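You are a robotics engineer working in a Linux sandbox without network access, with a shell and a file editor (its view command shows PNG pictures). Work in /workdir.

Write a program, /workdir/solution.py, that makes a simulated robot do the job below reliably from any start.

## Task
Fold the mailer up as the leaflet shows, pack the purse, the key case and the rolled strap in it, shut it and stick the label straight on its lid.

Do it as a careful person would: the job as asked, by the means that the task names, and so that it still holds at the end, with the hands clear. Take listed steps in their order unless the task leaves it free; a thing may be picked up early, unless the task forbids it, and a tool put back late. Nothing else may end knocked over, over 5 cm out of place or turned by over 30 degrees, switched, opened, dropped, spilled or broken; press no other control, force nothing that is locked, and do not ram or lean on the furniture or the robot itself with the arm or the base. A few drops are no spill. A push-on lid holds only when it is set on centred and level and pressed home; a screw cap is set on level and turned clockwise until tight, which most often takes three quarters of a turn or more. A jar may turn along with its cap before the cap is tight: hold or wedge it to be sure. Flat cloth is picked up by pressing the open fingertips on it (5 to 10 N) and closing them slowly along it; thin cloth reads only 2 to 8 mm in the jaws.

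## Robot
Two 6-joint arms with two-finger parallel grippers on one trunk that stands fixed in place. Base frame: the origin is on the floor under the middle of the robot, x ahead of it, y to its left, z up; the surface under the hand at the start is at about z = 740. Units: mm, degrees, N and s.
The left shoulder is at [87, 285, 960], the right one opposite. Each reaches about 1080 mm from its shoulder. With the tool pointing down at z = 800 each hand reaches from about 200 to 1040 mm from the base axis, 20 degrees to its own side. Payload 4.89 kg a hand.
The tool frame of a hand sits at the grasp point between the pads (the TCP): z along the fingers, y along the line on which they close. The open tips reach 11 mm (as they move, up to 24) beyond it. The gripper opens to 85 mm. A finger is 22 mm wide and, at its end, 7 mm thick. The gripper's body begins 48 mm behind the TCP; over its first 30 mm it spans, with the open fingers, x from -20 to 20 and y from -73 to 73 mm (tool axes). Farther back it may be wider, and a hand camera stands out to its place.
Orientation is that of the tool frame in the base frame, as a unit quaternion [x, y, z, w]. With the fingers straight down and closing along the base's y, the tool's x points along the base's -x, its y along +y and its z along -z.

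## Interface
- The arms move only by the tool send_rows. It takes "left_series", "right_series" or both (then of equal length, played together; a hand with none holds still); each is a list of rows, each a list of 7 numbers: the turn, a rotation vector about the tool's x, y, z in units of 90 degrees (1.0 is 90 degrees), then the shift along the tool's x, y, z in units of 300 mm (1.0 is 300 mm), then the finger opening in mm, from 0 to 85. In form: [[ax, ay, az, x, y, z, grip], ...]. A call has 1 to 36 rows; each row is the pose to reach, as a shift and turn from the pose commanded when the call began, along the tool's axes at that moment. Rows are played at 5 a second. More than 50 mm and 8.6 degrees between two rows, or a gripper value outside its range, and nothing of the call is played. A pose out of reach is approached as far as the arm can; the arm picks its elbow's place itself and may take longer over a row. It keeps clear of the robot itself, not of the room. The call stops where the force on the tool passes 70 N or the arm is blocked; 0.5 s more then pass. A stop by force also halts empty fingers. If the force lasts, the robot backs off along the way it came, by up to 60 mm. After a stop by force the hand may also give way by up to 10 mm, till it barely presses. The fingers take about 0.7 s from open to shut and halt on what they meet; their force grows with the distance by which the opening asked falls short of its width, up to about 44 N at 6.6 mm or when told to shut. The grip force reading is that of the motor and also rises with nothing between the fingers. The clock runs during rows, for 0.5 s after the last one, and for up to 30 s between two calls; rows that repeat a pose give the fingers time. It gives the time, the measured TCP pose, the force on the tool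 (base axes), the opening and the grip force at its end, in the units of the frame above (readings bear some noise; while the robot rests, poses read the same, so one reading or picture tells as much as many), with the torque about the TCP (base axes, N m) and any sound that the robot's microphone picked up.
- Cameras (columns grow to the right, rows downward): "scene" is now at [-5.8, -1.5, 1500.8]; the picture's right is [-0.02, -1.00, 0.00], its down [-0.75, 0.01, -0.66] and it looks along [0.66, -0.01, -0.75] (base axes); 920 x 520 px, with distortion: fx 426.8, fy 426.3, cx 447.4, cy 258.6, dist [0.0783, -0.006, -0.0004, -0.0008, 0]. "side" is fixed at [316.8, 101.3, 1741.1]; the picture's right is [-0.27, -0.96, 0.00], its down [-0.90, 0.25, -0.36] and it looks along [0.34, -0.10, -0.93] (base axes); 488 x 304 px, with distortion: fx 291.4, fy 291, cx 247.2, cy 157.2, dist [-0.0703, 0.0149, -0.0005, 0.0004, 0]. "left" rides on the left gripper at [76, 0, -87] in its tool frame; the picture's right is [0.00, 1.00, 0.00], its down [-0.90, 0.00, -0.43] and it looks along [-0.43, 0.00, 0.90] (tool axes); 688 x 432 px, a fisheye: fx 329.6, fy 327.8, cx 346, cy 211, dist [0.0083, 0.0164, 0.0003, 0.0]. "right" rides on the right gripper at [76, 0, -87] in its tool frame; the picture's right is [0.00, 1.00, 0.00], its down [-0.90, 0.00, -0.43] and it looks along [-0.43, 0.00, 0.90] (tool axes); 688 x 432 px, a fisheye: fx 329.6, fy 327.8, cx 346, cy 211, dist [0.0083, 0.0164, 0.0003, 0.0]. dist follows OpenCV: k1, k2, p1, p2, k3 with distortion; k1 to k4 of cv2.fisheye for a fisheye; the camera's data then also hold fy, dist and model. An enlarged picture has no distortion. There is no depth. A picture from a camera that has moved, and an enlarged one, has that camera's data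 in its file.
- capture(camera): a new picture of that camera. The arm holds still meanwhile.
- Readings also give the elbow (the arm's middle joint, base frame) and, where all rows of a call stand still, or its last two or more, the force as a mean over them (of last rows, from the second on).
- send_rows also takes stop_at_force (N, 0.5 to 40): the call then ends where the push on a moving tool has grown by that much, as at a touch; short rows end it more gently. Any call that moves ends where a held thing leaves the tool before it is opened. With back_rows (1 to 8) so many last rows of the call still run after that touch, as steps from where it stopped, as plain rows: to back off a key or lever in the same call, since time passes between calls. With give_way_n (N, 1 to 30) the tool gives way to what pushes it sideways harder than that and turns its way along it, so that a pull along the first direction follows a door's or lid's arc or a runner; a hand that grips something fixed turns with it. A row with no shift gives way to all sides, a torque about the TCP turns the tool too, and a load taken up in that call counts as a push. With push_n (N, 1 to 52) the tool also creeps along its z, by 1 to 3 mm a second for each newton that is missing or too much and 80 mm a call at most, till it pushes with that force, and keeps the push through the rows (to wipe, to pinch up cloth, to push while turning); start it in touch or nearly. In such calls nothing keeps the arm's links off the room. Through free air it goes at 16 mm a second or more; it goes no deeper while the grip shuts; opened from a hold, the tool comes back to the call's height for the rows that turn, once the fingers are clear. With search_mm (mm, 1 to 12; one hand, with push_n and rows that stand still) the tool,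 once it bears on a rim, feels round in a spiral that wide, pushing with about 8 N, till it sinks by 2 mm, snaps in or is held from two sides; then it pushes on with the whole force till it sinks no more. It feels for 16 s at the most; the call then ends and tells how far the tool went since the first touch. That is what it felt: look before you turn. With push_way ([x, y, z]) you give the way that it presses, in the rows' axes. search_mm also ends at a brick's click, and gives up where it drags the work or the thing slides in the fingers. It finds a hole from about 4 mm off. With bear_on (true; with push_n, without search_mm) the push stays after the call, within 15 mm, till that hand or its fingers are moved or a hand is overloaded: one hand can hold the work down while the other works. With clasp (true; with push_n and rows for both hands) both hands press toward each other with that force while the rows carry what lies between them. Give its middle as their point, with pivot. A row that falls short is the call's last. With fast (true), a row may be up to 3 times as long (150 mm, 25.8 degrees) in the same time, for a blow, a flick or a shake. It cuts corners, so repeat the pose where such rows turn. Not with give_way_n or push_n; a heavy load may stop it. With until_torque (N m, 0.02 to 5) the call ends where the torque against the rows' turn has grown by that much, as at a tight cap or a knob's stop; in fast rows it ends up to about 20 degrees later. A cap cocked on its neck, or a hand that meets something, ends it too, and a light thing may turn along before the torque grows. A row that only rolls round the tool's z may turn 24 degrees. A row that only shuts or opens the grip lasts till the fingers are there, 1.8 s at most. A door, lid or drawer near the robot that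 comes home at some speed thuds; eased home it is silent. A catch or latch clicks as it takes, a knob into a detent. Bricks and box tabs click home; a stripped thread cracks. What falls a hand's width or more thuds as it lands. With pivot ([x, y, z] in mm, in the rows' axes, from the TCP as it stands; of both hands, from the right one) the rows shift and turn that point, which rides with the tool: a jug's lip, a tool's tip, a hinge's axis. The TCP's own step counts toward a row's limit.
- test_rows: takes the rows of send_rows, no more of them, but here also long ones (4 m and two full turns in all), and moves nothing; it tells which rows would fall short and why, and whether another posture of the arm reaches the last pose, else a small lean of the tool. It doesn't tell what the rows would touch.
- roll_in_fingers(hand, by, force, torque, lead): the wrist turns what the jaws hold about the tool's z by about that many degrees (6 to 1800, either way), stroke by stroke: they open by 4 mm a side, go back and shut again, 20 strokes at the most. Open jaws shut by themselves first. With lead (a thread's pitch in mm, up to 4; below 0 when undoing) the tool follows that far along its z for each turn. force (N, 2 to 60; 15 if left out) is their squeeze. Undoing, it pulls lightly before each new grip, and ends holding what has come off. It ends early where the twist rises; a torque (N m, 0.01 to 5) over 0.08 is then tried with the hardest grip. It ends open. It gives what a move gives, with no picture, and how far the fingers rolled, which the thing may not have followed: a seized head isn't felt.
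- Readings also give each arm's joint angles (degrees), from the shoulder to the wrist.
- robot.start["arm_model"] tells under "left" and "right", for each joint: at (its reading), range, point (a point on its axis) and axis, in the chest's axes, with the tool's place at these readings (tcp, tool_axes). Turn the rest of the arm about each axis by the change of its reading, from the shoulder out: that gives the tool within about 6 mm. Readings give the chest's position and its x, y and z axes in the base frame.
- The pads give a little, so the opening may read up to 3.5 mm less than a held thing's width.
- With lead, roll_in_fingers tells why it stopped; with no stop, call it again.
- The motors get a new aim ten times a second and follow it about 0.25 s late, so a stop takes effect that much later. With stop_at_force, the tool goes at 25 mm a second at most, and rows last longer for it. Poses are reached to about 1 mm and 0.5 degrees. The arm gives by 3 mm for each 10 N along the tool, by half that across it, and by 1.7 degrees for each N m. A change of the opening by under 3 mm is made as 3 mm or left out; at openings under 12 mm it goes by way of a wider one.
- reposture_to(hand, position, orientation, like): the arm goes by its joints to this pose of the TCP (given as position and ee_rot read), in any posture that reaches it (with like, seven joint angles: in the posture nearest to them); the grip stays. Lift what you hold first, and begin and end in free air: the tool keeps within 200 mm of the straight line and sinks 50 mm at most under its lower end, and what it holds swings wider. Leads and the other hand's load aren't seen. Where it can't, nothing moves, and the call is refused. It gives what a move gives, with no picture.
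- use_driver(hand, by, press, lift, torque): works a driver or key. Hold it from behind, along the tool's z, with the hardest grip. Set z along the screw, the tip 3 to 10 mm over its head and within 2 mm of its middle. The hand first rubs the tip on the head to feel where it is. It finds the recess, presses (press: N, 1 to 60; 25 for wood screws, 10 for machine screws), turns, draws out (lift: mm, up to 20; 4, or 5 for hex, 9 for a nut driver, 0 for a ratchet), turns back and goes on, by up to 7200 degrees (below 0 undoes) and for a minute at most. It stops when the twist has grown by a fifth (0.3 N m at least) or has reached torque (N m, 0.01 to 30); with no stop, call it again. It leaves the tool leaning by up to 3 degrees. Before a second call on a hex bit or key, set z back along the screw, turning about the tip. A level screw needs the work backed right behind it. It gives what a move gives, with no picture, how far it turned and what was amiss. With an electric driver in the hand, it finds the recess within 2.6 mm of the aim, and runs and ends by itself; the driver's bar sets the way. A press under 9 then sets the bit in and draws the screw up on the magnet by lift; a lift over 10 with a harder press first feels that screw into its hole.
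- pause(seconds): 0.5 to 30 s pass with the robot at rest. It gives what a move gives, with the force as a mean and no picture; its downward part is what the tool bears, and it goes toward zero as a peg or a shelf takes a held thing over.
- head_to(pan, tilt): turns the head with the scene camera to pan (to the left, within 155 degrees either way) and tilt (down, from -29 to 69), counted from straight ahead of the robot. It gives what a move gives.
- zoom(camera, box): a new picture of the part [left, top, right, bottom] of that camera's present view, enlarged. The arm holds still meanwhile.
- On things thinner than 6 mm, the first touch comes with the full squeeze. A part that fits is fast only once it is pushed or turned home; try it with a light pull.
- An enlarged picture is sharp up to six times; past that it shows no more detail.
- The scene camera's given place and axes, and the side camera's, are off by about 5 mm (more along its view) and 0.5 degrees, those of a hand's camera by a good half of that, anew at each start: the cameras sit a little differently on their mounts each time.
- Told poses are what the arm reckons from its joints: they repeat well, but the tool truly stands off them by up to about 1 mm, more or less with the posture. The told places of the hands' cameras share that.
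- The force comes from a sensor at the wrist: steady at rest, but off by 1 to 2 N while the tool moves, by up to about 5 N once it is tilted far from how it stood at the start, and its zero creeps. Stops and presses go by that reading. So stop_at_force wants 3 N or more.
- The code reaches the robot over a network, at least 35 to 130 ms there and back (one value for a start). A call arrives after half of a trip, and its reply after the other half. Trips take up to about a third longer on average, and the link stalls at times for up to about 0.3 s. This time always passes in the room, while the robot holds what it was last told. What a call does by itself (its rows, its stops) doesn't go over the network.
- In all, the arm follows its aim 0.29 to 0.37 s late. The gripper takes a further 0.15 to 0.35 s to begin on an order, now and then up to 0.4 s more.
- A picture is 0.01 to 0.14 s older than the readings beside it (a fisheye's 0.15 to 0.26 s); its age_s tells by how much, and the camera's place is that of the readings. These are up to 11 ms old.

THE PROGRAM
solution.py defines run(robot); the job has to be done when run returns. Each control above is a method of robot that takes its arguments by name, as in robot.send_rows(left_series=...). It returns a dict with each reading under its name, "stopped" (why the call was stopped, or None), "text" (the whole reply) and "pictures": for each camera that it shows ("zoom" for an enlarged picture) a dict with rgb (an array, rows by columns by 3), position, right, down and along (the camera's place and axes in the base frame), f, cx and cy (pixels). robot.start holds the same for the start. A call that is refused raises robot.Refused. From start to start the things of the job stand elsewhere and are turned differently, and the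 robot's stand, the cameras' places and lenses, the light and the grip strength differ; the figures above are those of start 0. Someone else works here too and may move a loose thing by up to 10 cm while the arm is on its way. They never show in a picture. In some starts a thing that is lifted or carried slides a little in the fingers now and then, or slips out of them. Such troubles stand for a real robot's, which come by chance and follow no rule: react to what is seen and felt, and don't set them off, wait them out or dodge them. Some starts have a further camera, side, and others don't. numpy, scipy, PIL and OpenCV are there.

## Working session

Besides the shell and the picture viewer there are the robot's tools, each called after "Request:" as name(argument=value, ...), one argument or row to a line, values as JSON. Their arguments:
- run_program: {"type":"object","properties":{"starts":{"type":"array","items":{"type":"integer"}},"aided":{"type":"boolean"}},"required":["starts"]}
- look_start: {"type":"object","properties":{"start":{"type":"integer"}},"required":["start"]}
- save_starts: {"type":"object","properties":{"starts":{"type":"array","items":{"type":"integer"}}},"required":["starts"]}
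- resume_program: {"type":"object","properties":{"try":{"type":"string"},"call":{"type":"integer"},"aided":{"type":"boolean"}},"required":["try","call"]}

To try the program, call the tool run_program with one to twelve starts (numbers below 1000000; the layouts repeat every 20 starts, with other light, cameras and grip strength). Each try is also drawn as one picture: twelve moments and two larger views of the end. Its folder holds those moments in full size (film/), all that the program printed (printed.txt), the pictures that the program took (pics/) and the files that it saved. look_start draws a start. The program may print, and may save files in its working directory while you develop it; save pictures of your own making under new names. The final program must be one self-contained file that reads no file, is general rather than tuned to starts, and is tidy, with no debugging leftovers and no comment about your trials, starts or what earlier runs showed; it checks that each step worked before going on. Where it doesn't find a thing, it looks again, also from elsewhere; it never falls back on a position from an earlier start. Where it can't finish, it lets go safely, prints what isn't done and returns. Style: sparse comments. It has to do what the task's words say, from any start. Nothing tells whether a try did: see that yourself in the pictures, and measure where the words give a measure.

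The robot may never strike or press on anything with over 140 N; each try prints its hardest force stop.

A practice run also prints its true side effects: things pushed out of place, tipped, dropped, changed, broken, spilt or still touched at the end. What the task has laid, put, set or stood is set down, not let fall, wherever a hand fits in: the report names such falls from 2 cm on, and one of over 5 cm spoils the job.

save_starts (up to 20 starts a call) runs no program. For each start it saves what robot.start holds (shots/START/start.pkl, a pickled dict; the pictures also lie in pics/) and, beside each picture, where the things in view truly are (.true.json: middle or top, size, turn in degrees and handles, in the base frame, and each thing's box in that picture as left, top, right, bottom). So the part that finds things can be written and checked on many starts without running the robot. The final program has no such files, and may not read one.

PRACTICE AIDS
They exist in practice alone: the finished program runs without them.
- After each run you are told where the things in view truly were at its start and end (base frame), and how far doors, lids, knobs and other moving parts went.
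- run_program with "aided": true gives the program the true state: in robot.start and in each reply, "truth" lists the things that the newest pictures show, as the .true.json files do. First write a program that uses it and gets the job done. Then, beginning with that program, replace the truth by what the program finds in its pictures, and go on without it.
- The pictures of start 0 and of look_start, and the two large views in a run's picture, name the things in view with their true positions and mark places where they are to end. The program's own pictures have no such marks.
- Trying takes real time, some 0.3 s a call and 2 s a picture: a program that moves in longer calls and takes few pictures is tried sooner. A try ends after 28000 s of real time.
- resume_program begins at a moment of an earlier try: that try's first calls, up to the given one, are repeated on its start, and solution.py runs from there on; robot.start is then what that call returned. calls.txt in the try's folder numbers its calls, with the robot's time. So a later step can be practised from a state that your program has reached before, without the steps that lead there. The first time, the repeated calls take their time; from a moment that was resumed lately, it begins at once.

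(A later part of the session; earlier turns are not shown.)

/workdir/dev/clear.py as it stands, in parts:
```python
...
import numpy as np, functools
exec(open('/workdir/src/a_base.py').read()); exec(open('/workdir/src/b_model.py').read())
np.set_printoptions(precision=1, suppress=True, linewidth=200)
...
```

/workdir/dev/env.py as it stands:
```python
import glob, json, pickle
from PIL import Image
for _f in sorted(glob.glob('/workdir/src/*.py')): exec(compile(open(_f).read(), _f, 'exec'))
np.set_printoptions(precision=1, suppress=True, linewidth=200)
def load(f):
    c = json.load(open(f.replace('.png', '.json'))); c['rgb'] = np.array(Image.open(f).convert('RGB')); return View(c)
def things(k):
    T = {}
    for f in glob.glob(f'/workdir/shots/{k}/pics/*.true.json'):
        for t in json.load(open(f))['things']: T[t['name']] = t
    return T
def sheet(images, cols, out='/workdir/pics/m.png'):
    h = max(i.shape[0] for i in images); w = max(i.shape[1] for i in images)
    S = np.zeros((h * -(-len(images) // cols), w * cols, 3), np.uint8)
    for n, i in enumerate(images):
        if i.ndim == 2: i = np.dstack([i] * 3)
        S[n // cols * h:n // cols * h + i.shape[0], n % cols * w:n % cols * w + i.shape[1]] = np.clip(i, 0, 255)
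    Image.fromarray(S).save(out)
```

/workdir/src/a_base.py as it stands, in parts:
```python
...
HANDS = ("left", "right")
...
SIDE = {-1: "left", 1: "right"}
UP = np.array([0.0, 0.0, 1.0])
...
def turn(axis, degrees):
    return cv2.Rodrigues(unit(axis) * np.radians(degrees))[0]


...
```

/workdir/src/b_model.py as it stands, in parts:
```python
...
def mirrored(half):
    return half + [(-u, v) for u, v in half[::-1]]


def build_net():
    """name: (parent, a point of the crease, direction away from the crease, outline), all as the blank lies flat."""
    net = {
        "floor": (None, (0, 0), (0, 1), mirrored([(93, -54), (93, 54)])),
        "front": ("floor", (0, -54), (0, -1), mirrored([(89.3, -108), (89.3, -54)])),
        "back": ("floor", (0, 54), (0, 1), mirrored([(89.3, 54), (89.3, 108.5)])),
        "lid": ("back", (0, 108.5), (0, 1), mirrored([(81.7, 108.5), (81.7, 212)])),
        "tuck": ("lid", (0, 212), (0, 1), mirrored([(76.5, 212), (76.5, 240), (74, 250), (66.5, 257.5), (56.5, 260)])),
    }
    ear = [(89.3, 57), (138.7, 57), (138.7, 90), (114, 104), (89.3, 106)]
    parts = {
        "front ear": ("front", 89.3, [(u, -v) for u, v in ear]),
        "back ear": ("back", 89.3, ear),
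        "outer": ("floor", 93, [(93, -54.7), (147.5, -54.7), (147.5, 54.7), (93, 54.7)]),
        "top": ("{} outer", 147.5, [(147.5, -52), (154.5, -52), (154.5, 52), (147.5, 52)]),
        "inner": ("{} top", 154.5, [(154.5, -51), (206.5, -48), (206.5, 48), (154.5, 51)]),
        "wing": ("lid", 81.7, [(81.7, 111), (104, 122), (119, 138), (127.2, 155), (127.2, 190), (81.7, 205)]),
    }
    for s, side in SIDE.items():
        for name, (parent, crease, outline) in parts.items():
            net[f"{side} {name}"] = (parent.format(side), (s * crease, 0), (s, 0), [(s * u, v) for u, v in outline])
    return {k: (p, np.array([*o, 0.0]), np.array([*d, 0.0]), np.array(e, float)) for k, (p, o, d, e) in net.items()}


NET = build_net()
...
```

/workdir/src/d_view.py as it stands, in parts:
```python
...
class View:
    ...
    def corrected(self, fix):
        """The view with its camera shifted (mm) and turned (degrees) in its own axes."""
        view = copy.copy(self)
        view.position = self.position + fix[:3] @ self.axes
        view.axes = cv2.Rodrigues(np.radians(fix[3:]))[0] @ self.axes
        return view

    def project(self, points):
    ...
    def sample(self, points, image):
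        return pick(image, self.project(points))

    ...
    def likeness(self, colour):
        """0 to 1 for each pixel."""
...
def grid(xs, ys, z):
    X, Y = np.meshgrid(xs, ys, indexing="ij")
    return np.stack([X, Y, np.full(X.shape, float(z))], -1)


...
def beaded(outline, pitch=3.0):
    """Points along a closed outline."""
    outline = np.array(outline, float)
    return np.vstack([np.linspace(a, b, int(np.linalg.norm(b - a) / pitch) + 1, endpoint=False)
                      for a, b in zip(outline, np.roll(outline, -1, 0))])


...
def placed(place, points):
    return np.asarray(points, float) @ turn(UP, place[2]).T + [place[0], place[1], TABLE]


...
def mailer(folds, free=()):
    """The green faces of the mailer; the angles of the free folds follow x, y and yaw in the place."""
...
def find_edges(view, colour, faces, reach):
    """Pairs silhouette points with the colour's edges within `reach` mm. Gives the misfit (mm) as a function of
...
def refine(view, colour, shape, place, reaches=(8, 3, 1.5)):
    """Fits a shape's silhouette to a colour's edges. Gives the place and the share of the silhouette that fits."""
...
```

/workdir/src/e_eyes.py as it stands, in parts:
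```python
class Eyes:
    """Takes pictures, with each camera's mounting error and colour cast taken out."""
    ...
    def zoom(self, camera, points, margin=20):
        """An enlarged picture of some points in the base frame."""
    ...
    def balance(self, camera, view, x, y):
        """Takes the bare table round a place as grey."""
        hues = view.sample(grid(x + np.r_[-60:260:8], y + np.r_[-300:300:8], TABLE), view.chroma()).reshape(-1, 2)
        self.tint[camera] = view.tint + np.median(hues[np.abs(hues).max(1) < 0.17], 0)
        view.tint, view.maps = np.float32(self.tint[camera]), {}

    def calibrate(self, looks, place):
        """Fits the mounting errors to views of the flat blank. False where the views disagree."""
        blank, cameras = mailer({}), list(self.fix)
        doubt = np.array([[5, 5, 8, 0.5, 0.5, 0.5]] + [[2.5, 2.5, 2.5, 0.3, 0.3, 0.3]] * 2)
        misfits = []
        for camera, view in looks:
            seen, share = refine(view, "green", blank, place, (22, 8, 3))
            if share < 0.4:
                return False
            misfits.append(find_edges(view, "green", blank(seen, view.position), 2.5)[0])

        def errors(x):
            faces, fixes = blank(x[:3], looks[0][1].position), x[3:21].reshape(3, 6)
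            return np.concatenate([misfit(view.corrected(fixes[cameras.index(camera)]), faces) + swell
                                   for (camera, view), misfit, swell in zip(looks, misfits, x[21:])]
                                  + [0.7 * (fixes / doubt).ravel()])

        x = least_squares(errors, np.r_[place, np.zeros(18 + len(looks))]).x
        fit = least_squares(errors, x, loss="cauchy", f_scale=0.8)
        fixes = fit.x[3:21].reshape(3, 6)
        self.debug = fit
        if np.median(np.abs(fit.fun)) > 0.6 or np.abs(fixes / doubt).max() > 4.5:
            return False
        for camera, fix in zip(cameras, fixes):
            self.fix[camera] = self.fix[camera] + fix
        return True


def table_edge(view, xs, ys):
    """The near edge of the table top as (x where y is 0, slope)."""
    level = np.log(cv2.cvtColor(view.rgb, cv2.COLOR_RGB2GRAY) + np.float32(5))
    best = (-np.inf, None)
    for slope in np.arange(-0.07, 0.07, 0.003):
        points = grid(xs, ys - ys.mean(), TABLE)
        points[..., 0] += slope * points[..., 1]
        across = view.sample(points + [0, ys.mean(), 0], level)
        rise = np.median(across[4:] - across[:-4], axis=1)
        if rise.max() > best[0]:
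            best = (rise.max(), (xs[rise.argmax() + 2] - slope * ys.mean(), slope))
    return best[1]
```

Request:
run_program(
  starts=[0,1,12,16],
  aided=true,
)

```text
start 0: the program crashed; ended at 29 s after 13 calls; force stops 0; side effects: none; picture: runs/056_start0/film.png
truly, at the start (base frame, mm): mailer middle [637.0, 42.0, 741.0], turned -81.0 degrees; purse middle [617.0, 347.0, 758.0], turned -77.0 degrees; mailer inside top [641.0, 43.0, 743.0], turned -81.0 degrees; key case middle [702.0, 357.0, 758.0], turned -88.0 degrees; rolled strap middle [786.0, 366.0, 759.0], turned 97.0 degrees; label middle [633.0, -272.0, 815.0], turned -82.0 degrees; label feeder middle [692.0, -263.0, 777.0], turned -82.0 degrees; mailer right inner wall middle [665.0, -138.0, 741.0], turned to 0.0 degrees (shut 90.0, open 0.0); mailer right wall top middle [660.0, -108.0, 741.0], turned to 0.0 degrees (shut 90.0, open 0.0); mailer right front ear middle [575.0, -82.0, 741.0], turned to -0.0 degrees (shut 90.0, open 0.0); mailer right outer wall middle [655.0, -77.0, 741.0], turned to -0.0 degrees (shut 90.0, open 0.0); mailer right back ear middle [734.0, -58.0, 741.0], turned to 0.0 degrees (shut 90.0, open 0.0); mailer front wall middle [557.0, 30.0, 741.0], turned to -0.0 degrees (shut 90.0, open 0.0); mailer left inner wall middle [610.0, 222.0, 741.0], turned to 0.0 degrees (shut 90.0, open 0.0); order board middle [702.0, 357.0, 744.0], turned -83.0 degrees; mailer right lid wing middle [813.0, -34.0, 741.0], turned to 0.0 degrees (shut 90.0, open 0.0)
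truly, at the end (base frame, mm): mailer middle [637.0, 42.0, 741.0], turned -81.0 degrees; purse middle [617.0, 347.0, 758.0], turned -77.0 degrees; mailer inside top [641.0, 43.0, 743.0], turned -81.0 degrees; key case middle [702.0, 357.0, 758.0], turned -88.0 degrees; rolled strap middle [786.0, 366.0, 759.0], turned 97.0 degrees; label middle [633.0, -272.0, 815.0], turned -82.0 degrees; label feeder middle [692.0, -263.0, 777.0], turned -82.0 degrees; order board middle [702.0, 357.0, 744.0], turned -83.0 degrees; mailer left inner wall middle [610.0, 222.0, 741.0], turned to 0.0 degrees (shut 90.0, open 0.0); mailer left wall top middle [614.0, 192.0, 741.0], turned to 0.0 degrees (shut 90.0, open 0.0); mailer left outer wall middle [619.0, 162.0, 741.0], turned to -0.0 degrees (shut 90.0, open 0.0); mailer left front ear middle [541.0, 142.0, 741.0], turned to -0.0 degrees (shut 90.0, open 0.0); mailer right inner wall middle [665.0, -138.0, 741.0], turned to 0.0 degrees (shut 90.0, open 0.0); mailer left back ear middle [699.0, 166.0, 741.0], turned to 0.0 degrees (shut 90.0, open 0.0)
truly, parts that move: mailer right inner wall turns from 90 (shut) to 0 (open) degrees: 0 at the start, 0 to 0 on the way, 0 at the end; mailer right wall top turns from 90 (shut) to 0 (open) degrees: 0 at the start, 0 to 0 on the way, 0 at the end; mailer right front ear turns from 90 (shut) to 0 (open) degrees: -0 at the start, -0 to -0 on the way, -0 at the end; mailer right outer wall turns from 90 (shut) to 0 (open) degrees: -0 at the start, -0 to -0 on the way, -0 at the end; mailer right back ear turns from 90 (shut) to 0 (open) degrees: 0 at the start, 0 to 0 on the way, 0 at the end; mailer front wall turns from 90 (shut) to 0 (open) degrees: -0 at the start, -0 to -0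 on the way, -0 at the end; mailer left inner wall turns from 90 (shut) to 0 (open) degrees: 0 at the start, 0 to 0 on the way, 0 at the end; mailer right lid wing turns from 90 (shut) to 0 (open) degrees: 0 at the start, 0 to 0 on the way, 0 at the end
Traceback (most recent call last):
  File "solution.py", line 530, in run
    log(eyes.calibrate(looks, place), eyes.debug.x, np.median(np.abs(eyes.debug.fun)), T['mailer'])
                                      ^^^^^^^^^^
AttributeError: 'Eyes' object has no attribute 'debug'

start 1: the program crashed; ended at 30 s after 13 calls; force stops 0; side effects: none; picture: runs/056_start1/film.png
truly, at the start (base frame, mm): mailer middle [743.0, 129.0, 741.0], turned -54.0 degrees; purse middle [686.0, 429.0, 758.0], turned -70.0 degrees; mailer inside top [746.0, 131.0, 743.0], turned -54.0 degrees; key case middle [769.0, 449.0, 758.0], turned -81.0 degrees; rolled strap middle [851.0, 470.0, 759.0], turned 104.0 degrees; label middle [788.0, -222.0, 815.0], turned -101.0 degrees; mailer right front ear middle [744.0, -10.0, 741.0], turned to -0.0 degrees (shut 90.0, open 0.0); mailer front wall middle [677.0, 81.0, 741.0], turned to 0.0 degrees (shut 90.0, open 0.0); mailer right wall top middle [831.0, 5.0, 741.0], turned to 0.0 degrees (shut 90.0, open 0.0); mailer right outer wall middle [813.0, 30.0, 741.0], turned to -0.0 degrees (shut 90.0, open 0.0); label feeder middle [847.0, -234.0, 777.0], turned -101.0 degrees; mailer right inner wall middle [849.0, -20.0, 741.0], turned to 0.0 degrees (shut 90.0, open 0.0); order board middle [769.0, 449.0, 744.0], turned -76.0 degrees; mailer left inner wall middle [637.0, 277.0, 741.0], turned to 0.0 degrees (shut 90.0, open 0.0); mailer left wall top middle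 [654.0, 252.0, 741.0], turned to 0.0 degrees (shut 90.0, open 0.0); mailer left back ear middle [742.0, 268.0, 741.0], turned to 0.0 degrees (shut 90.0, open 0.0)
truly, at the end (base frame, mm): mailer middle [743.0, 129.0, 741.0], turned -54.0 degrees; purse middle [686.0, 429.0, 758.0], turned -70.0 degrees; mailer inside top [746.0, 131.0, 743.0], turned -54.0 degrees; key case middle [769.0, 449.0, 758.0], turned -81.0 degrees; rolled strap middle [851.0, 470.0, 759.0], turned 104.0 degrees; label middle [788.0, -222.0, 815.0], turned -101.0 degrees; mailer left inner wall middle [637.0, 277.0, 741.0], turned to 0.0 degrees (shut 90.0, open 0.0); mailer left wall top middle [654.0, 252.0, 741.0], turned to 0.0 degrees (shut 90.0, open 0.0); mailer left outer wall middle [672.0, 227.0, 741.0], turned to -0.0 degrees (shut 90.0, open 0.0); order board middle [769.0, 449.0, 744.0], turned -76.0 degrees; mailer left front ear middle [612.0, 174.0, 741.0], turned to -0.0 degrees (shut 90.0, open 0.0); mailer left back ear middle [742.0, 268.0, 741.0], turned to 0.0 degrees (shut 90.0, open 0.0); label feeder middle [847.0, -234.0, 777.0], turned -101.0 degrees; mailer left lid wing middle [815.0, 306.0, 741.0], turned to 0.0 degrees (shut 90.0, open 0.0)
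truly, parts that move: mailer right front ear turns from 90 (shut) to 0 (open) degrees: -0 at the start, -0 to -0 on the way, -0 at the end; mailer front wall turns from 90 (shut) to 0 (open) degrees: 0 at the start, 0 to 0 on the way, 0 at the end; mailer right wall top turns from 90 (shut) to 0 (open) degrees: 0 at the start, 0 to 0 on the way, 0 at the end; mailer right outer wall turns from 90 (shut) to 0 (open) degrees: -0 at the start, -0 to -0 on the way, -0 at the end; mailer right inner wall turns from 90 (shut) to 0 (open) degrees: 0 at the start, 0 to 0 on the way, 0 at the end; mailer left inner wall turns from 90 (shut) to 0 (open) degrees: 0 at the start, 0 to 0 on the way, 0 at the end; mailer left wall top turns from 90 (shut) to 0 (open) degrees: 0 at the start, 0 to 0 on the way, 0 at the end; mailer left back ear turns from 90 (shut) to 0 (open) degrees: 0 at the start, 0 to 0 on the way, 0 at the end
Traceback (most recent call last):
  File "solution.py", line 530, in run
    log(eyes.calibrate(looks, place), eyes.debug.x, np.median(np.abs(eyes.debug.fun)), T['mailer'])
                                      ^^^^^^^^^^
AttributeError: 'Eyes' object has no attribute 'debug'

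start 12: the program crashed; ended at 29 s after 13 calls; force stops 0; side effects: none; picture: runs/056_start12/film.png
truly, at the start (base frame, mm): mailer middle [482.0, -22.0, 741.0], turned -84.0 degrees; purse middle [493.0, 284.0, 758.0], turned -75.0 degrees; mailer inside top [486.0, -21.0, 743.0], turned -84.0 degrees; key case middle [578.0, 297.0, 758.0], turned -86.0 degrees; rolled strap middle [662.0, 309.0, 759.0], turned 99.0 degrees; label middle [510.0, -365.0, 815.0], turned -90.0 degrees; order board middle [578.0, 297.0, 744.0], turned -81.0 degrees; label feeder middle [570.0, -365.0, 777.0], turned -90.0 degrees; mailer right back ear middle [573.0, -127.0, 741.0], turned to 0.0 degrees (shut 90.0, open 0.0); mailer right inner wall middle [500.0, -203.0, 741.0], turned to 0.0 degrees (shut 90.0, open 0.0); mailer right wall top middle [497.0, -173.0, 741.0], turned to 0.0 degrees (shut 90.0, open 0.0); mailer right lid wing middle [654.0, -107.0, 741.0], turned to 0.0 degrees (shut 90.0, open 0.0); mailer right outer wall middle [494.0, -142.0, 741.0], turned to -0.0 degrees (shut 90.0, open 0.0); flannel middle [746.0, 495.0, 761.0], its own corners [[767.0, 484.0, 741.0], [671.0, 517.0, 741.0], [802.0, 422.0, 769.0], [876.0, 438.0, 745.0]], 25% lying open; mailer right front ear middle [414.0, -143.0, 741.0], turned to -0.0 degrees (shut 90.0, open 0.0); mailer back wall middle [563.0, -14.0, 741.0], turned to -0.0 degrees (shut 90.0, open 0.0)
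truly, at the end (base frame, mm): mailer middle [482.0, -22.0, 741.0], turned -84.0 degrees; purse middle [493.0, 284.0, 758.0], turned -75.0 degrees; mailer inside top [486.0, -21.0, 743.0], turned -84.0 degrees; key case middle [578.0, 297.0, 758.0], turned -86.0 degrees; rolled strap middle [662.0, 309.0, 759.0], turned 99.0 degrees; label middle [510.0, -365.0, 815.0], turned -90.0 degrees; label feeder middle [570.0, -365.0, 777.0], turned -90.0 degrees; order board middle [578.0, 297.0, 744.0], turned -81.0 degrees; flannel middle [746.0, 495.0, 761.0], its own corners [[767.0, 484.0, 741.0], [671.0, 517.0, 741.0], [802.0, 422.0, 769.0], [876.0, 438.0, 745.0]], 25% lying open; mailer right inner wall middle [500.0, -203.0, 741.0], turned to 0.0 degrees (shut 90.0, open 0.0); mailer right wall top middle [497.0, -173.0, 741.0], turned to 0.0 degrees (shut 90.0, open 0.0); mailer left inner wall middle [464.0, 159.0, 741.0], turned to 0.0 degrees (shut 90.0, open 0.0); mailer right outer wall middle [494.0, -142.0, 741.0], turned to -0.0 degrees (shut 90.0, open 0.0); mailer right back ear middle [573.0, -127.0, 741.0], turned to 0.0 degrees (shut 90.0, open 0.0); mailer left wall top middle [467.0, 129.0, 741.0], turned to 0.0 degrees (shut 90.0, open 0.0); mailer right front ear middle [414.0, -143.0, 741.0], turned to -0.0 degrees (shut 90.0, open 0.0)
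truly, parts that move: mailer right back ear turns from 90 (shut) to 0 (open) degrees: 0 at the start, 0 to 0 on the way, 0 at the end; mailer right inner wall turns from 90 (shut) to 0 (open) degrees: 0 at the start, 0 to 0 on the way, 0 at the end; mailer right wall top turns from 90 (shut) to 0 (open) degrees: 0 at the start, 0 to 0 on the way, 0 at the end; mailer right lid wing turns from 90 (shut) to 0 (open) degrees: 0 at the start, 0 to 0 on the way, 0 at the end; mailer right outer wall turns from 90 (shut) to 0 (open) degrees: -0 at the start, -0 to -0 on the way, -0 at the end; mailer right front ear turns from 90 (shut) to 0 (open) degrees: -0 at the start, -0 to -0 on the way, -0 at the end; mailer back wall turns from 90 (shut) to 0 (open) degrees: -0 at the start, -0 to -0 on the way, -0 at the end; mailer left inner wall turns from 90 (shut) to 0 (open) degrees: 0 at the start, 0 to 0 on the way, 0 at the end
Traceback (most recent call last):
  File "solution.py", line 530, in run
    log(eyes.calibrate(looks, place), eyes.debug.x, np.median(np.abs(eyes.debug.fun)), T['mailer'])
                                      ^^^^^^^^^^
AttributeError: 'Eyes' object has no attribute 'debug'

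start 16: the program crashed; ended at 28 s after 13 calls; force stops 0; side effects: none; picture: runs/056_start16/film.png
truly, at the start (base frame, mm): mailer middle [500.0, -76.0, 741.0], turned -103.0 degrees; purse middle [466.0, 251.0, 758.0], turned -67.0 degrees; mailer inside top [504.0, -77.0, 743.0], turned -103.0 degrees; key case middle [547.0, 275.0, 758.0], turned -78.0 degrees; rolled strap middle [628.0, 300.0, 759.0], turned 107.0 degrees; label middle [593.0, -388.0, 815.0], turned -91.0 degrees; mailer right back ear middle [552.0, -205.0, 741.0], turned to 0.0 degrees (shut 90.0, open 0.0); mailer right lid wing middle [635.0, -212.0, 741.0], turned to 0.0 degrees (shut 90.0, open 0.0); order board middle [547.0, 275.0, 744.0], turned -73.0 degrees; mailer back wall middle [580.0, -94.0, 741.0], turned to -0.0 degrees (shut 90.0, open 0.0); mailer lid middle [657.0, -113.0, 741.0], turned to -0.0 degrees (shut 90.0, open 0.0); mailer right outer wall middle [472.0, -193.0, 741.0], turned to -0.0 degrees (shut 90.0, open 0.0); mailer right wall top middle [465.0, -223.0, 741.0], turned to 0.0 degrees (shut 90.0, open 0.0); mailer right inner wall middle [458.0, -253.0, 741.0], turned to 0.0 degrees (shut 90.0, open 0.0); mailer tuck flap middle [732.0, -130.0, 741.0], turned to -0.0 degrees (shut 90.0, open 0.0); label feeder middle [653.0, -389.0, 777.0], turned -91.0 degrees
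truly, at the end (base frame, mm): mailer middle [500.0, -76.0, 741.0], turned -103.0 degrees; purse middle [466.0, 251.0, 758.0], turned -67.0 degrees; mailer inside top [504.0, -77.0, 743.0], turned -103.0 degrees; key case middle [547.0, 275.0, 758.0], turned -78.0 degrees; rolled strap middle [628.0, 300.0, 759.0], turned 107.0 degrees; label middle [593.0, -388.0, 815.0], turned -91.0 degrees; label feeder middle [653.0, -389.0, 777.0], turned -91.0 degrees; order board middle [547.0, 275.0, 744.0], turned -73.0 degrees; mailer right inner wall middle [458.0, -253.0, 741.0], turned to 0.0 degrees (shut 90.0, open 0.0); flannel middle [746.0, 495.0, 761.0], its own corners [[767.0, 484.0, 741.0], [671.0, 517.0, 741.0], [802.0, 422.0, 769.0], [876.0, 438.0, 745.0]], 25% lying open; mailer right back ear middle [552.0, -205.0, 741.0], turned to 0.0 degrees (shut 90.0, open 0.0); mailer right wall top middle [465.0, -223.0, 741.0], turned to 0.0 degrees (shut 90.0, open 0.0); mailer right lid wing middle [635.0, -212.0, 741.0], turned to 0.0 degrees (shut 90.0, open 0.0); mailer right outer wall middle [472.0, -193.0, 741.0], turned to -0.0 degrees (shut 90.0, open 0.0); mailer right front ear middle [396.0, -168.0, 741.0], turned to -0.0 degrees (shut 90.0, open 0.0)
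truly, parts that move: mailer right back ear turns from 90 (shut) to 0 (open) degrees: 0 at the start, 0 to 0 on the way, 0 at the end; mailer right lid wing turns from 90 (shut) to 0 (open) degrees: 0 at the start, 0 to 0 on the way, 0 at the end; mailer back wall turns from 90 (shut) to 0 (open) degrees: -0 at the start, -0 to -0 on the way, -0 at the end; mailer lid turns from 90 (shut) to 0 (open) degrees: -0 at the start, -0 to -0 on the way, -0 at the end; mailer right outer wall turns from 90 (shut) to 0 (open) degrees: -0 at the start, -0 to -0 on the way, -0 at the end; mailer right wall top turns from 90 (shut) to 0 (open) degrees: 0 at the start, 0 to 0 on the way, 0 at the end; mailer right inner wall turns from 90 (shut) to 0 (open) degrees: 0 at the start, 0 to 0 on the way, 0 at the end; mailer tuck flap turns from 90 (shut) to 0 (open) degrees: -0 at the start, -0 to -0 on the way, -0 at the end
Traceback (most recent call last):
  File "solution.py", line 530, in run
    log(eyes.calibrate(looks, place), eyes.debug.x, np.median(np.abs(eyes.debug.fun)), T['mailer'])
                                      ^^^^^^^^^^
AttributeError: 'Eyes' object has no attribute 'debug'
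```

```bash
cd /workdir; for d in $(ls -d runs/*/ | tail -4); do echo $d; cat $d/log.txt; done
```

```text
runs/056_start0/
[635.88  40.73 -81.15] 0.7660011053085327 0.23274161735700197
runs/056_start1/
[745.14 129.15 -53.94] 0.7214359045028687 0.236
runs/056_start12/
[487.36 -14.33 -84.31] 0.7564603090286255 0.29306930693069305
runs/056_start16/
[ 495.44  -67.97 -103.5 ] 0.7455330491065979 0.2450199203187251
```

```bash
cd /workdir && ls -la --time-style=full-iso runs/056_start*/log.txt runs/056_start*/film.png; ls runs/056_start0/pics; cat > dev/t6.py <<'E'
exec(open('/workdir/dev/env.py').read())
import sys
np.set_printoptions(precision=2)
def overlay(v,faces,col=None):
    im=v.rgb.copy() if col is None else np.dstack([v.likeness(col)*255]*3).astype(np.uint8)
    for f in faces:
        for q in v.project(f):
            if abs(q).max()<5000: cv2.circle(im,(int(round(q[0])),int(round(q[1]))),1,(255,0,255),-1)
    return im
ims=[]
for k,place in ((0,[636,41,-81]),):
    for f in sorted(glob.glob(f'runs/056_start{k}/pics/*zoom.png')):
        v=load(f); v.tint=np.float32([-.05,-.09])
        p,s=refine(v,'green',mailer({}),place,(22,8,3)); print(f,p,s,v.rgb.shape,v.focal,v.axes[2])
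        ims.append(overlay(v,mailer({})(p,v.position)))
    ims.append(overlay(v,mailer({})(p,v.position),'green'))
sheet(ims[:2]+ims[-2:],2)
E
python3 dev/t6.py
```

```text
-rw-r--r-- 1 agent agent 1102271 1970-01-01 00:00:00.000000000 +0000 runs/056_start0/film.png
-rw-r--r-- 1 agent agent      62 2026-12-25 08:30:50.227907907 +0000 runs/056_start0/log.txt
-rw-r--r-- 1 agent agent 1076027 1970-01-01 00:00:00.000000000 +0000 runs/056_start1/film.png
-rw-r--r-- 1 agent agent      48 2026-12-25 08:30:53.663907907 +0000 runs/056_start1/log.txt
-rw-r--r-- 1 agent agent 1114094 1970-01-01 00:00:00.000000000 +0000 runs/056_start12/film.png
-rw-r--r-- 1 agent agent      62 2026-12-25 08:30:52.367907907 +0000 runs/056_start12/log.txt
-rw-r--r-- 1 agent agent 1100298 1970-01-01 00:00:00.000000000 +0000 runs/056_start16/film.png
-rw-r--r-- 1 agent agent      64 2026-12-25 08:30:51.719907907 +0000 runs/056_start16/log.txt
000_left.json
000_left.png
000_right.json
000_right.png
000_scene.json
000_scene.png
000_side.json
000_side.png
002_scene.json
002_scene.png
003_zoom.json
003_zoom.png
006_zoom.json
006_zoom.png
009_zoom.json
009_zoom.png
013_zoom.json
013_zoom.png
016_zoom.json
016_zoom.png
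runs/056_start0/pics/003_zoom.png [634.17  38.04 -80.91] 0.2725563909774436 (518, 920, 3) [1676. 1676.] [ 0.66 -0.01 -0.75]
runs/056_start0/pics/006_zoom.png [637.19  44.16 -81.26] 0.22326454033771106 (688, 688, 3) [474. 474.] [ 0.   -0.43 -0.9 ]
runs/056_start0/pics/009_zoom.png [638.22  39.93 -80.97] 0.29775280898876405 (688, 688, 3) [480.3 480.3] [-0.    0.43 -0.9 ]
runs/056_start0/pics/013_zoom.png [638.03  44.11 -81.27] 0.8089887640449438 (688, 688, 3) [480.3 480.3] [ 0.    0.43 -0.9 ]
runs/056_start0/pics/016_zoom.png [635.69  44.1  -81.47] 0.8217636022514071 (688, 688, 3) [474.9 474.9] [-0.   -0.43 -0.9 ]
```

View /workdir/pics/m.png

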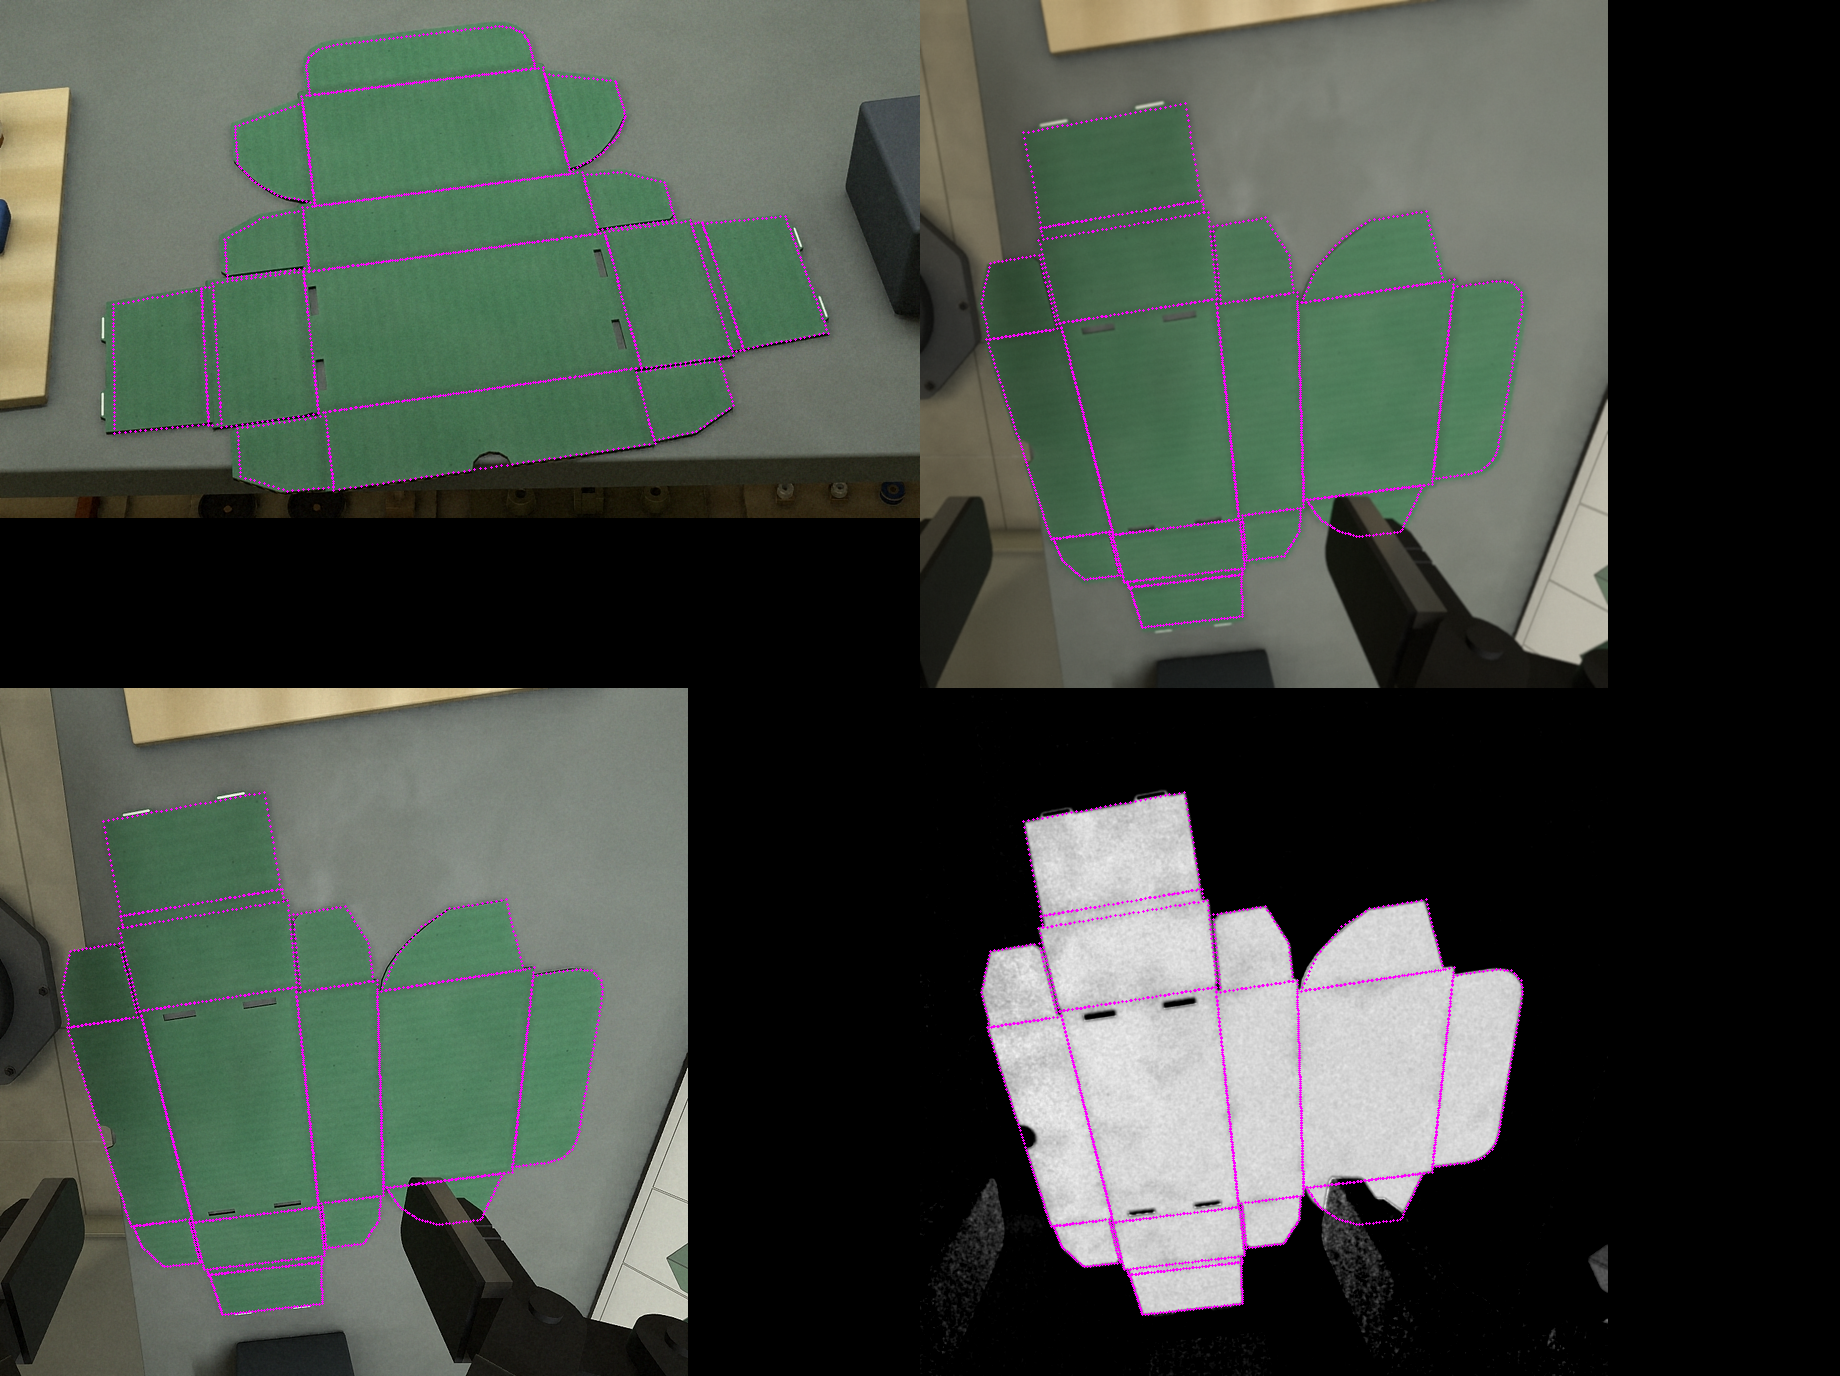

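```bash
cd /workdir && python3 - <<'E'
s=open('src/e_eyes.py').read()
a=s.index('    def calibrate'); b=s.index('def table_edge')
s=s[:a]+'''    def calibrate(self, looks, place):
        """Fits the mounting errors to views of the flat blank. False where the views disagree."""
        blank, cameras, eye = mailer({}), list(self.fix), looks[0][1].position
        doubt = np.array([[5, 5, 8, 0.5, 0.5, 0.5]] + [[2.5, 2.5, 2.5, 0.3, 0.3, 0.3]] * 2)

        def views(x):
            return [view.corrected(x[3:21].reshape(3, 6)[cameras.index(camera)]) for camera, view in looks]

        def errors(x):
            faces = blank(x[:3], eye)
            return np.concatenate([misfit(view, faces) + swell for view, misfit, swell in zip(views(x), misfits, x[21:])]
                                  + [x[3:21] / doubt.ravel()])

        x = np.r_[place, np.zeros(18 + len(looks))]
        misfits = [find_edges(view, "green", blank(refine(view, "green", blank, place, (22, 8))[0], eye), 7)[0]
                   for view in views(x)]
        for reach in (4, 2.5, 2.5):
            x = least_squares(errors, x, loss="cauchy", f_scale=reach / 3, max_nfev=12).x
            misfits, counts = zip(*(find_edges(view, "green", blank(x[:3], eye), reach) for view in views(x)))
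        shares = [np.sum(np.abs(misfit(view, blank(x[:3], eye))) < 1.3) / count
                  for view, misfit, count in zip(views(x), misfits, counts)]
        self.debug = x, shares
        if min(shares) < 0.4 or np.abs(x[3:21] / doubt.ravel()).max() > 4.5:
            return False
        for camera, fix in zip(cameras, x[3:21].reshape(3, 6)):
            self.fix[camera] = self.fix[camera] + fix
        return True


'''+s[b:]
open('src/e_eyes.py','w').write(s)
E
cat >> dev/env.py <<'E'
def overlay(v,faces,col=None):
    im=v.rgb.copy() if col is None else np.dstack([v.likeness(col)*255]*3).astype(np.uint8)
    for f in faces:
        for q in v.project(f):
            if abs(q).max()<5000: cv2.circle(im,(int(round(q[0])),int(round(q[1]))),1,(255,0,255),-1)
    return im
LAY=json.load(open('/workdir/dev/layouts.json'))
def calibrated(d,k):
    e=Eyes.__new__(Eyes); e.fix={c:np.zeros(6) for c in ('scene',*HANDS)}; e.tint={c:np.zeros(2) for c in e.fix}
    m=LAY[str(k%20)]['T']['mailer']; place=np.array([*m['centre'][:2],m['yaw']])
    looks=list(zip(['scene','left','left','right','right'],[load(f) for f in sorted(glob.glob(d+'/pics/*zoom.png'))[:5]]))
    for c,v in looks: e.balance(c,v,*place[:2])
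    ok=e.calibrate(looks,place+[4,-5,.5]); return e,ok,place,looks
E
cat > dev/t6.py <<'E'
exec(open('/workdir/dev/env.py').read())
import time
np.set_printoptions(precision=2)
for k in (0,1,12,16):
    t0=time.time(); e,ok,place,looks=calibrated(f'runs/056_start{k}',k); x,sh=e.debug
    print(k,ok,x[:3]-place,np.array(sh),x[21:],round(time.time()-t0,1)); print(x[3:21].reshape(3,6))
E
python3 dev/t6.py
```

```text
0 True [ 0.25  1.5  -0.25] [0.93 0.49 0.61 0.85 0.84] [ 0.35 -0.61 -0.5   0.16  0.18] 4.6
[[-3.97 -3.85 13.69  0.13  0.01 -0.09]
 [ 2.28  2.08  6.88 -0.32  0.19  0.15]
 [-0.8   1.1  -0.47 -0.16 -0.26 -0.06]]
1 True [-0.75 -0.67 -0.36] [0.93 0.83 0.65 0.74 0.72] [ 0.17  0.54  0.89 -0.6  -0.76] 3.6
[[ 0.86  1.09 16.62  0.05  0.09 -0.44]
 [ 1.43  1.19  1.58  0.18  0.05 -0.13]
 [-5.09 -1.26  9.06  0.02  0.03  0.06]]
12 False [ 2.6   1.39 -0.01] [0.9  0.79 0.82 0.22 0.8 ] [ 0.32 -0.2  -0.12  0.58  0.14] 4.6
[[-0.42 -0.68  9.3   0.12 -0.3   0.34]
 [-0.24 -1.05  2.92  0.14 -0.14  0.01]
 [ 1.87 -1.41  5.04  0.04  0.17 -0.01]]
16 True [ 1.12  1.06 -0.08] [0.89 0.78 0.86 0.73 0.67] [ 0.3  -0.12 -0.07  0.22  0.19] 3.5
[[ 3.33 -7.1  18.07  0.07 -0.1   0.36]
 [-5.42  1.22  5.53 -0.05  0.03  0.12]
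 [ 0.61  0.91  5.88 -0.02 -0.2  -0.04]]
```

```bash
cd /workdir && cat > dev/t7.py <<'E'
exec(open('/workdir/dev/env.py').read())
import collections
np.set_printoptions(precision=2)
acc=collections.defaultdict(list)
for k in range(20):
    T=LAY[str(k)]['T']; m=T['mailer']; R=turn(UP,m['yaw']); o=np.array(m['centre'])
    for n,t in T.items():
        if 'pivot' in t:
            for key in ('centre','pivot','handles'):
                if key in t:
                    p=R.T@(np.array(t[key]).reshape(-1,3)[0]-o)
                    if 'left' in n: p[0]*=-1
                    acc[n.replace('left ','').replace('right ',''),key].append(p[:2])
for k,v in sorted(acc.items()): print(k,len(v),np.mean(v,0),np.std(v,0)/np.sqrt(len(v)))
E
python3 dev/t7.py
```

```text
('mailer back ear', 'centre') 19 [113.53  79.96] [0.11 0.12]
('mailer back ear', 'handles') 19 [131.81  76.19] [0.12 0.13]
('mailer back ear', 'pivot') 19 [89.89 82.19] [0.1  0.06]
('mailer back wall', 'centre') 12 [-0.09 81.42] [0.17 0.12]
('mailer back wall', 'pivot') 12 [-0.01 53.94] [0.1  0.11]
('mailer front ear', 'centre') 23 [113.46 -80.15] [0.12 0.12]
('mailer front ear', 'handles') 23 [131.86 -76.26] [0.12 0.16]
('mailer front ear', 'pivot') 23 [ 89.9  -82.19] [0.12 0.13]
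('mailer front wall', 'centre') 10 [ -0.22 -81.21] [0.2  0.08]
('mailer front wall', 'pivot') 10 [ -0.18 -54.14] [0.14 0.07]
('mailer inner wall', 'centre') 28 [182.11  -0.11] [0.07 0.16]
('mailer inner wall', 'handles') 28 [201.38  -0.12] [0.08 0.17]
('mailer inner wall', 'pivot') 28 [155.13  -0.03] [0.08 0.16]
('mailer lid', 'centre') 6 [ -0.18 161.49] [0.33 0.1 ]
('mailer lid', 'pivot') 6 [ -0.07 108.94] [0.33 0.14]
('mailer lid wing', 'centre') 12 [101.96 162.32] [0.24 0.1 ]
('mailer lid wing', 'handles') 12 [119.84 173.59] [0.24 0.11]
('mailer lid wing', 'pivot') 12 [ 81.98 159.82] [0.25 0.1 ]
('mailer outer wall', 'centre') 24 [120.9   -0.22] [0.1  0.13]
('mailer outer wall', 'pivot') 24 [93.32 -0.07] [0.08 0.1 ]
('mailer tuck flap', 'centre') 2 [ -0.26 237.7 ] [0.48 0.35]
('mailer tuck flap', 'handles') 2 [  0.09 253.66] [0.61 0.04]
('mailer tuck flap', 'pivot') 2 [  0.13 213.65] [0.58 0.03]
('mailer wall top', 'centre') 25 [151.83  -0.23] [0.08 0.15]
('mailer wall top', 'pivot') 25 [148.19  -0.14] [0.08 0.13]
```

```bash
cd /workdir && cp src/b_model.py dev/b_model_old.py && python3 - <<'E'
s=open('src/b_model.py').read()
a=s.index('    net = {'); b=s.index('    for s, side in SIDE.items():')
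s=s[:a]+'''    net = {
        "floor": (None, (0, 0), (0, 1), mirrored([(93.3, -54), (93.3, 54)])),
        "front": ("floor", (0, -54), (0, -1), mirrored([(89.9, -108.8), (89.9, -54)])),
        "back": ("floor", (0, 54), (0, 1), mirrored([(89.9, 54), (89.9, 109)])),
        "lid": ("back", (0, 109), (0, 1), mirrored([(82, 109), (82, 213.6)])),
        "tuck": ("lid", (0, 213.6), (0, 1), mirrored([(77, 213.6), (77, 242), (74.5, 252), (67, 259.5), (57, 262)])),
    }
    ear = [(89.9, 57.4), (139.7, 57.4), (139.7, 90.6), (115, 104.7), (89.9, 106.8)]
    parts = {
        "front ear": ("front", 89.9, [(u, -v) for u, v in ear]),
        "back ear": ("back", 89.9, ear),
        "outer": ("floor", 93.3, [(93.3, -55), (148.2, -55), (148.2, 55), (93.3, 55)]),
        "top": ("{} outer", 148.2, [(148.2, -52.4), (155.1, -52.4), (155.1, 52.4), (148.2, 52.4)]),
        "inner": ("{} top", 155.1, [(155.1, -51.4), (208, -48.3), (208, 48.3), (155.1, 51.4)]),
        "wing": ("lid", 82, [(82, 112), (104.7, 123), (120, 139), (128, 156), (128, 191.3), (82, 206.4)]),
    }
'''+s[b:]
open('src/b_model.py','w').write(s)
E
cat > dev/t6.py <<'E'
exec(open('/workdir/dev/env.py').read())
import time
np.set_printoptions(precision=2)
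M=[]
for k in (0,1,12,16):
    t0=time.time(); e,ok,place,looks=calibrated(f'runs/056_start{k}',k); x,sh=e.debug
    print(k,ok,x[:3]-place,np.array(sh),x[21:],x[5:21:6],round(time.time()-t0,1))
    for (c,v),s in zip(looks,sh):
        if s<.6: continue
        v=v.corrected(x[3:21].reshape(3,6)[list(e.fix).index(c)])
        for sg in (1,-1):
            G=grid(np.arange(272,-118,-.25),sg*np.arange(0,220,.25),3)[...,[1,0,2]]
            M.append(v.sample(placed(x[:3],G),v.likeness('green')))
M=np.median(M,0); np.save('/tmp/M.npy',M)
im=np.dstack([M*255]*3).astype(np.uint8)
for n,r in NET.items():
    if 'left' not in n:
        for u,v in beaded(r[3],1.5): cv2.circle(im,(int(round(u*4)),int(round((272-v)*4))),1,(255,0,0),-1)
Image.fromarray(im).save('pics/m.png')
from scipy import ndimage
C=max(cv2.findContours(np.uint8(cv2.resize(M,None,fx=2,fy=2)>.42),cv2.RETR_EXTERNAL,cv2.CHAIN_APPROX_NONE)[0],key=len)
P=cv2.approxPolyDP(C,3.0,True)[:,0]; print([(round((a-.5)/8,1),round(272-(b-.5)/8,1)) for a,b in P.tolist()])
E
python3 dev/t6.py
```

```text
0 True [ 0.25  1.44 -0.26] [0.92 0.52 0.62 0.85 0.84] [ 0.39 -0.47 -0.39  0.21  0.23] [ 6.48  4.05 -3.2 ] 4.8
1 True [ 0.03 -0.15 -0.35] [0.93 0.8  0.64 0.73 0.72] [ 0.22  0.61  0.94 -0.56 -0.7 ] [ 9.43 -1.11  6.42] 4.0
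12 False [ 2.22  1.24 -0.01] [0.89 0.79 0.82 0.2  0.8 ] [ 0.36 -0.15 -0.06  0.7   0.13] [2.49 0.18 2.53] 4.6
16 True [ 0.8   0.92 -0.08] [0.88 0.78 0.84 0.72 0.64] [ 0.35 -0.06 -0.01  0.3   0.29] [11.2   2.84  3.07] 3.9
[(-0.1, 262.4), (-0.1, -98.1), (2.4, -98.4), (5.9, -99.9), (9.1, -103.4), (10.6, -107.4), (12.4, -108.8), (89.4, -108.9), (92.7, -106.7), (114.4, -105.1), (138.7, -91.7), (139.6, -90.3), (139.8, -62.1), (136.6, -57.7), (136.3, -56.2), (148.2, -55.2), (149.7, -52.1), (151.6, -51.2), (164.3, -50.9), (205.3, -48.4), (207.4, -47.6), (208.1, -44.3), (207.9, -40.1), (209.3, -37.7), (208.4, -34.9), (208.4, -22.3), (209.4, -19.3), (208.2, -16.9), (207.9, 15.4), (209.4, 19.4), (208.6, 21.2), (208.6, 35.3), (209.2, 37.7), (208.1, 40.1), (207.8, 47.1), (206.6, 48.2), (150.9, 51.1), (149.7, 51.7), (148.8, 54.4), (147.8, 55.1), (135.9, 55.9), (135.8, 56.8), (139.3, 60.9), (139.8, 63.4), (139.8, 89.1), (139.3, 90.8), (115.2, 104.8), (92.3, 106.7), (88.9, 109.4), (84.1, 110.4), (85.9, 111.8), (89.7, 112.7), (95.7, 115.6), (104.4, 122.1), (113.6, 132.3), (121.2, 143.4), (127.3, 154.6), (127.9, 157.2), (127.8, 189.4), (126.9, 190.9), (123.1, 192.7), (85.4, 205.7), (83.4, 207.1), (82.4, 212.6), (81.3, 213.6), (78.6, 214.2), (77.4, 215.6), (77.6, 237.4), (76.8, 243.9), (75.7, 248.4), (70.9, 255.7), (63.9, 260.4), (55.4, 262.2)]
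```

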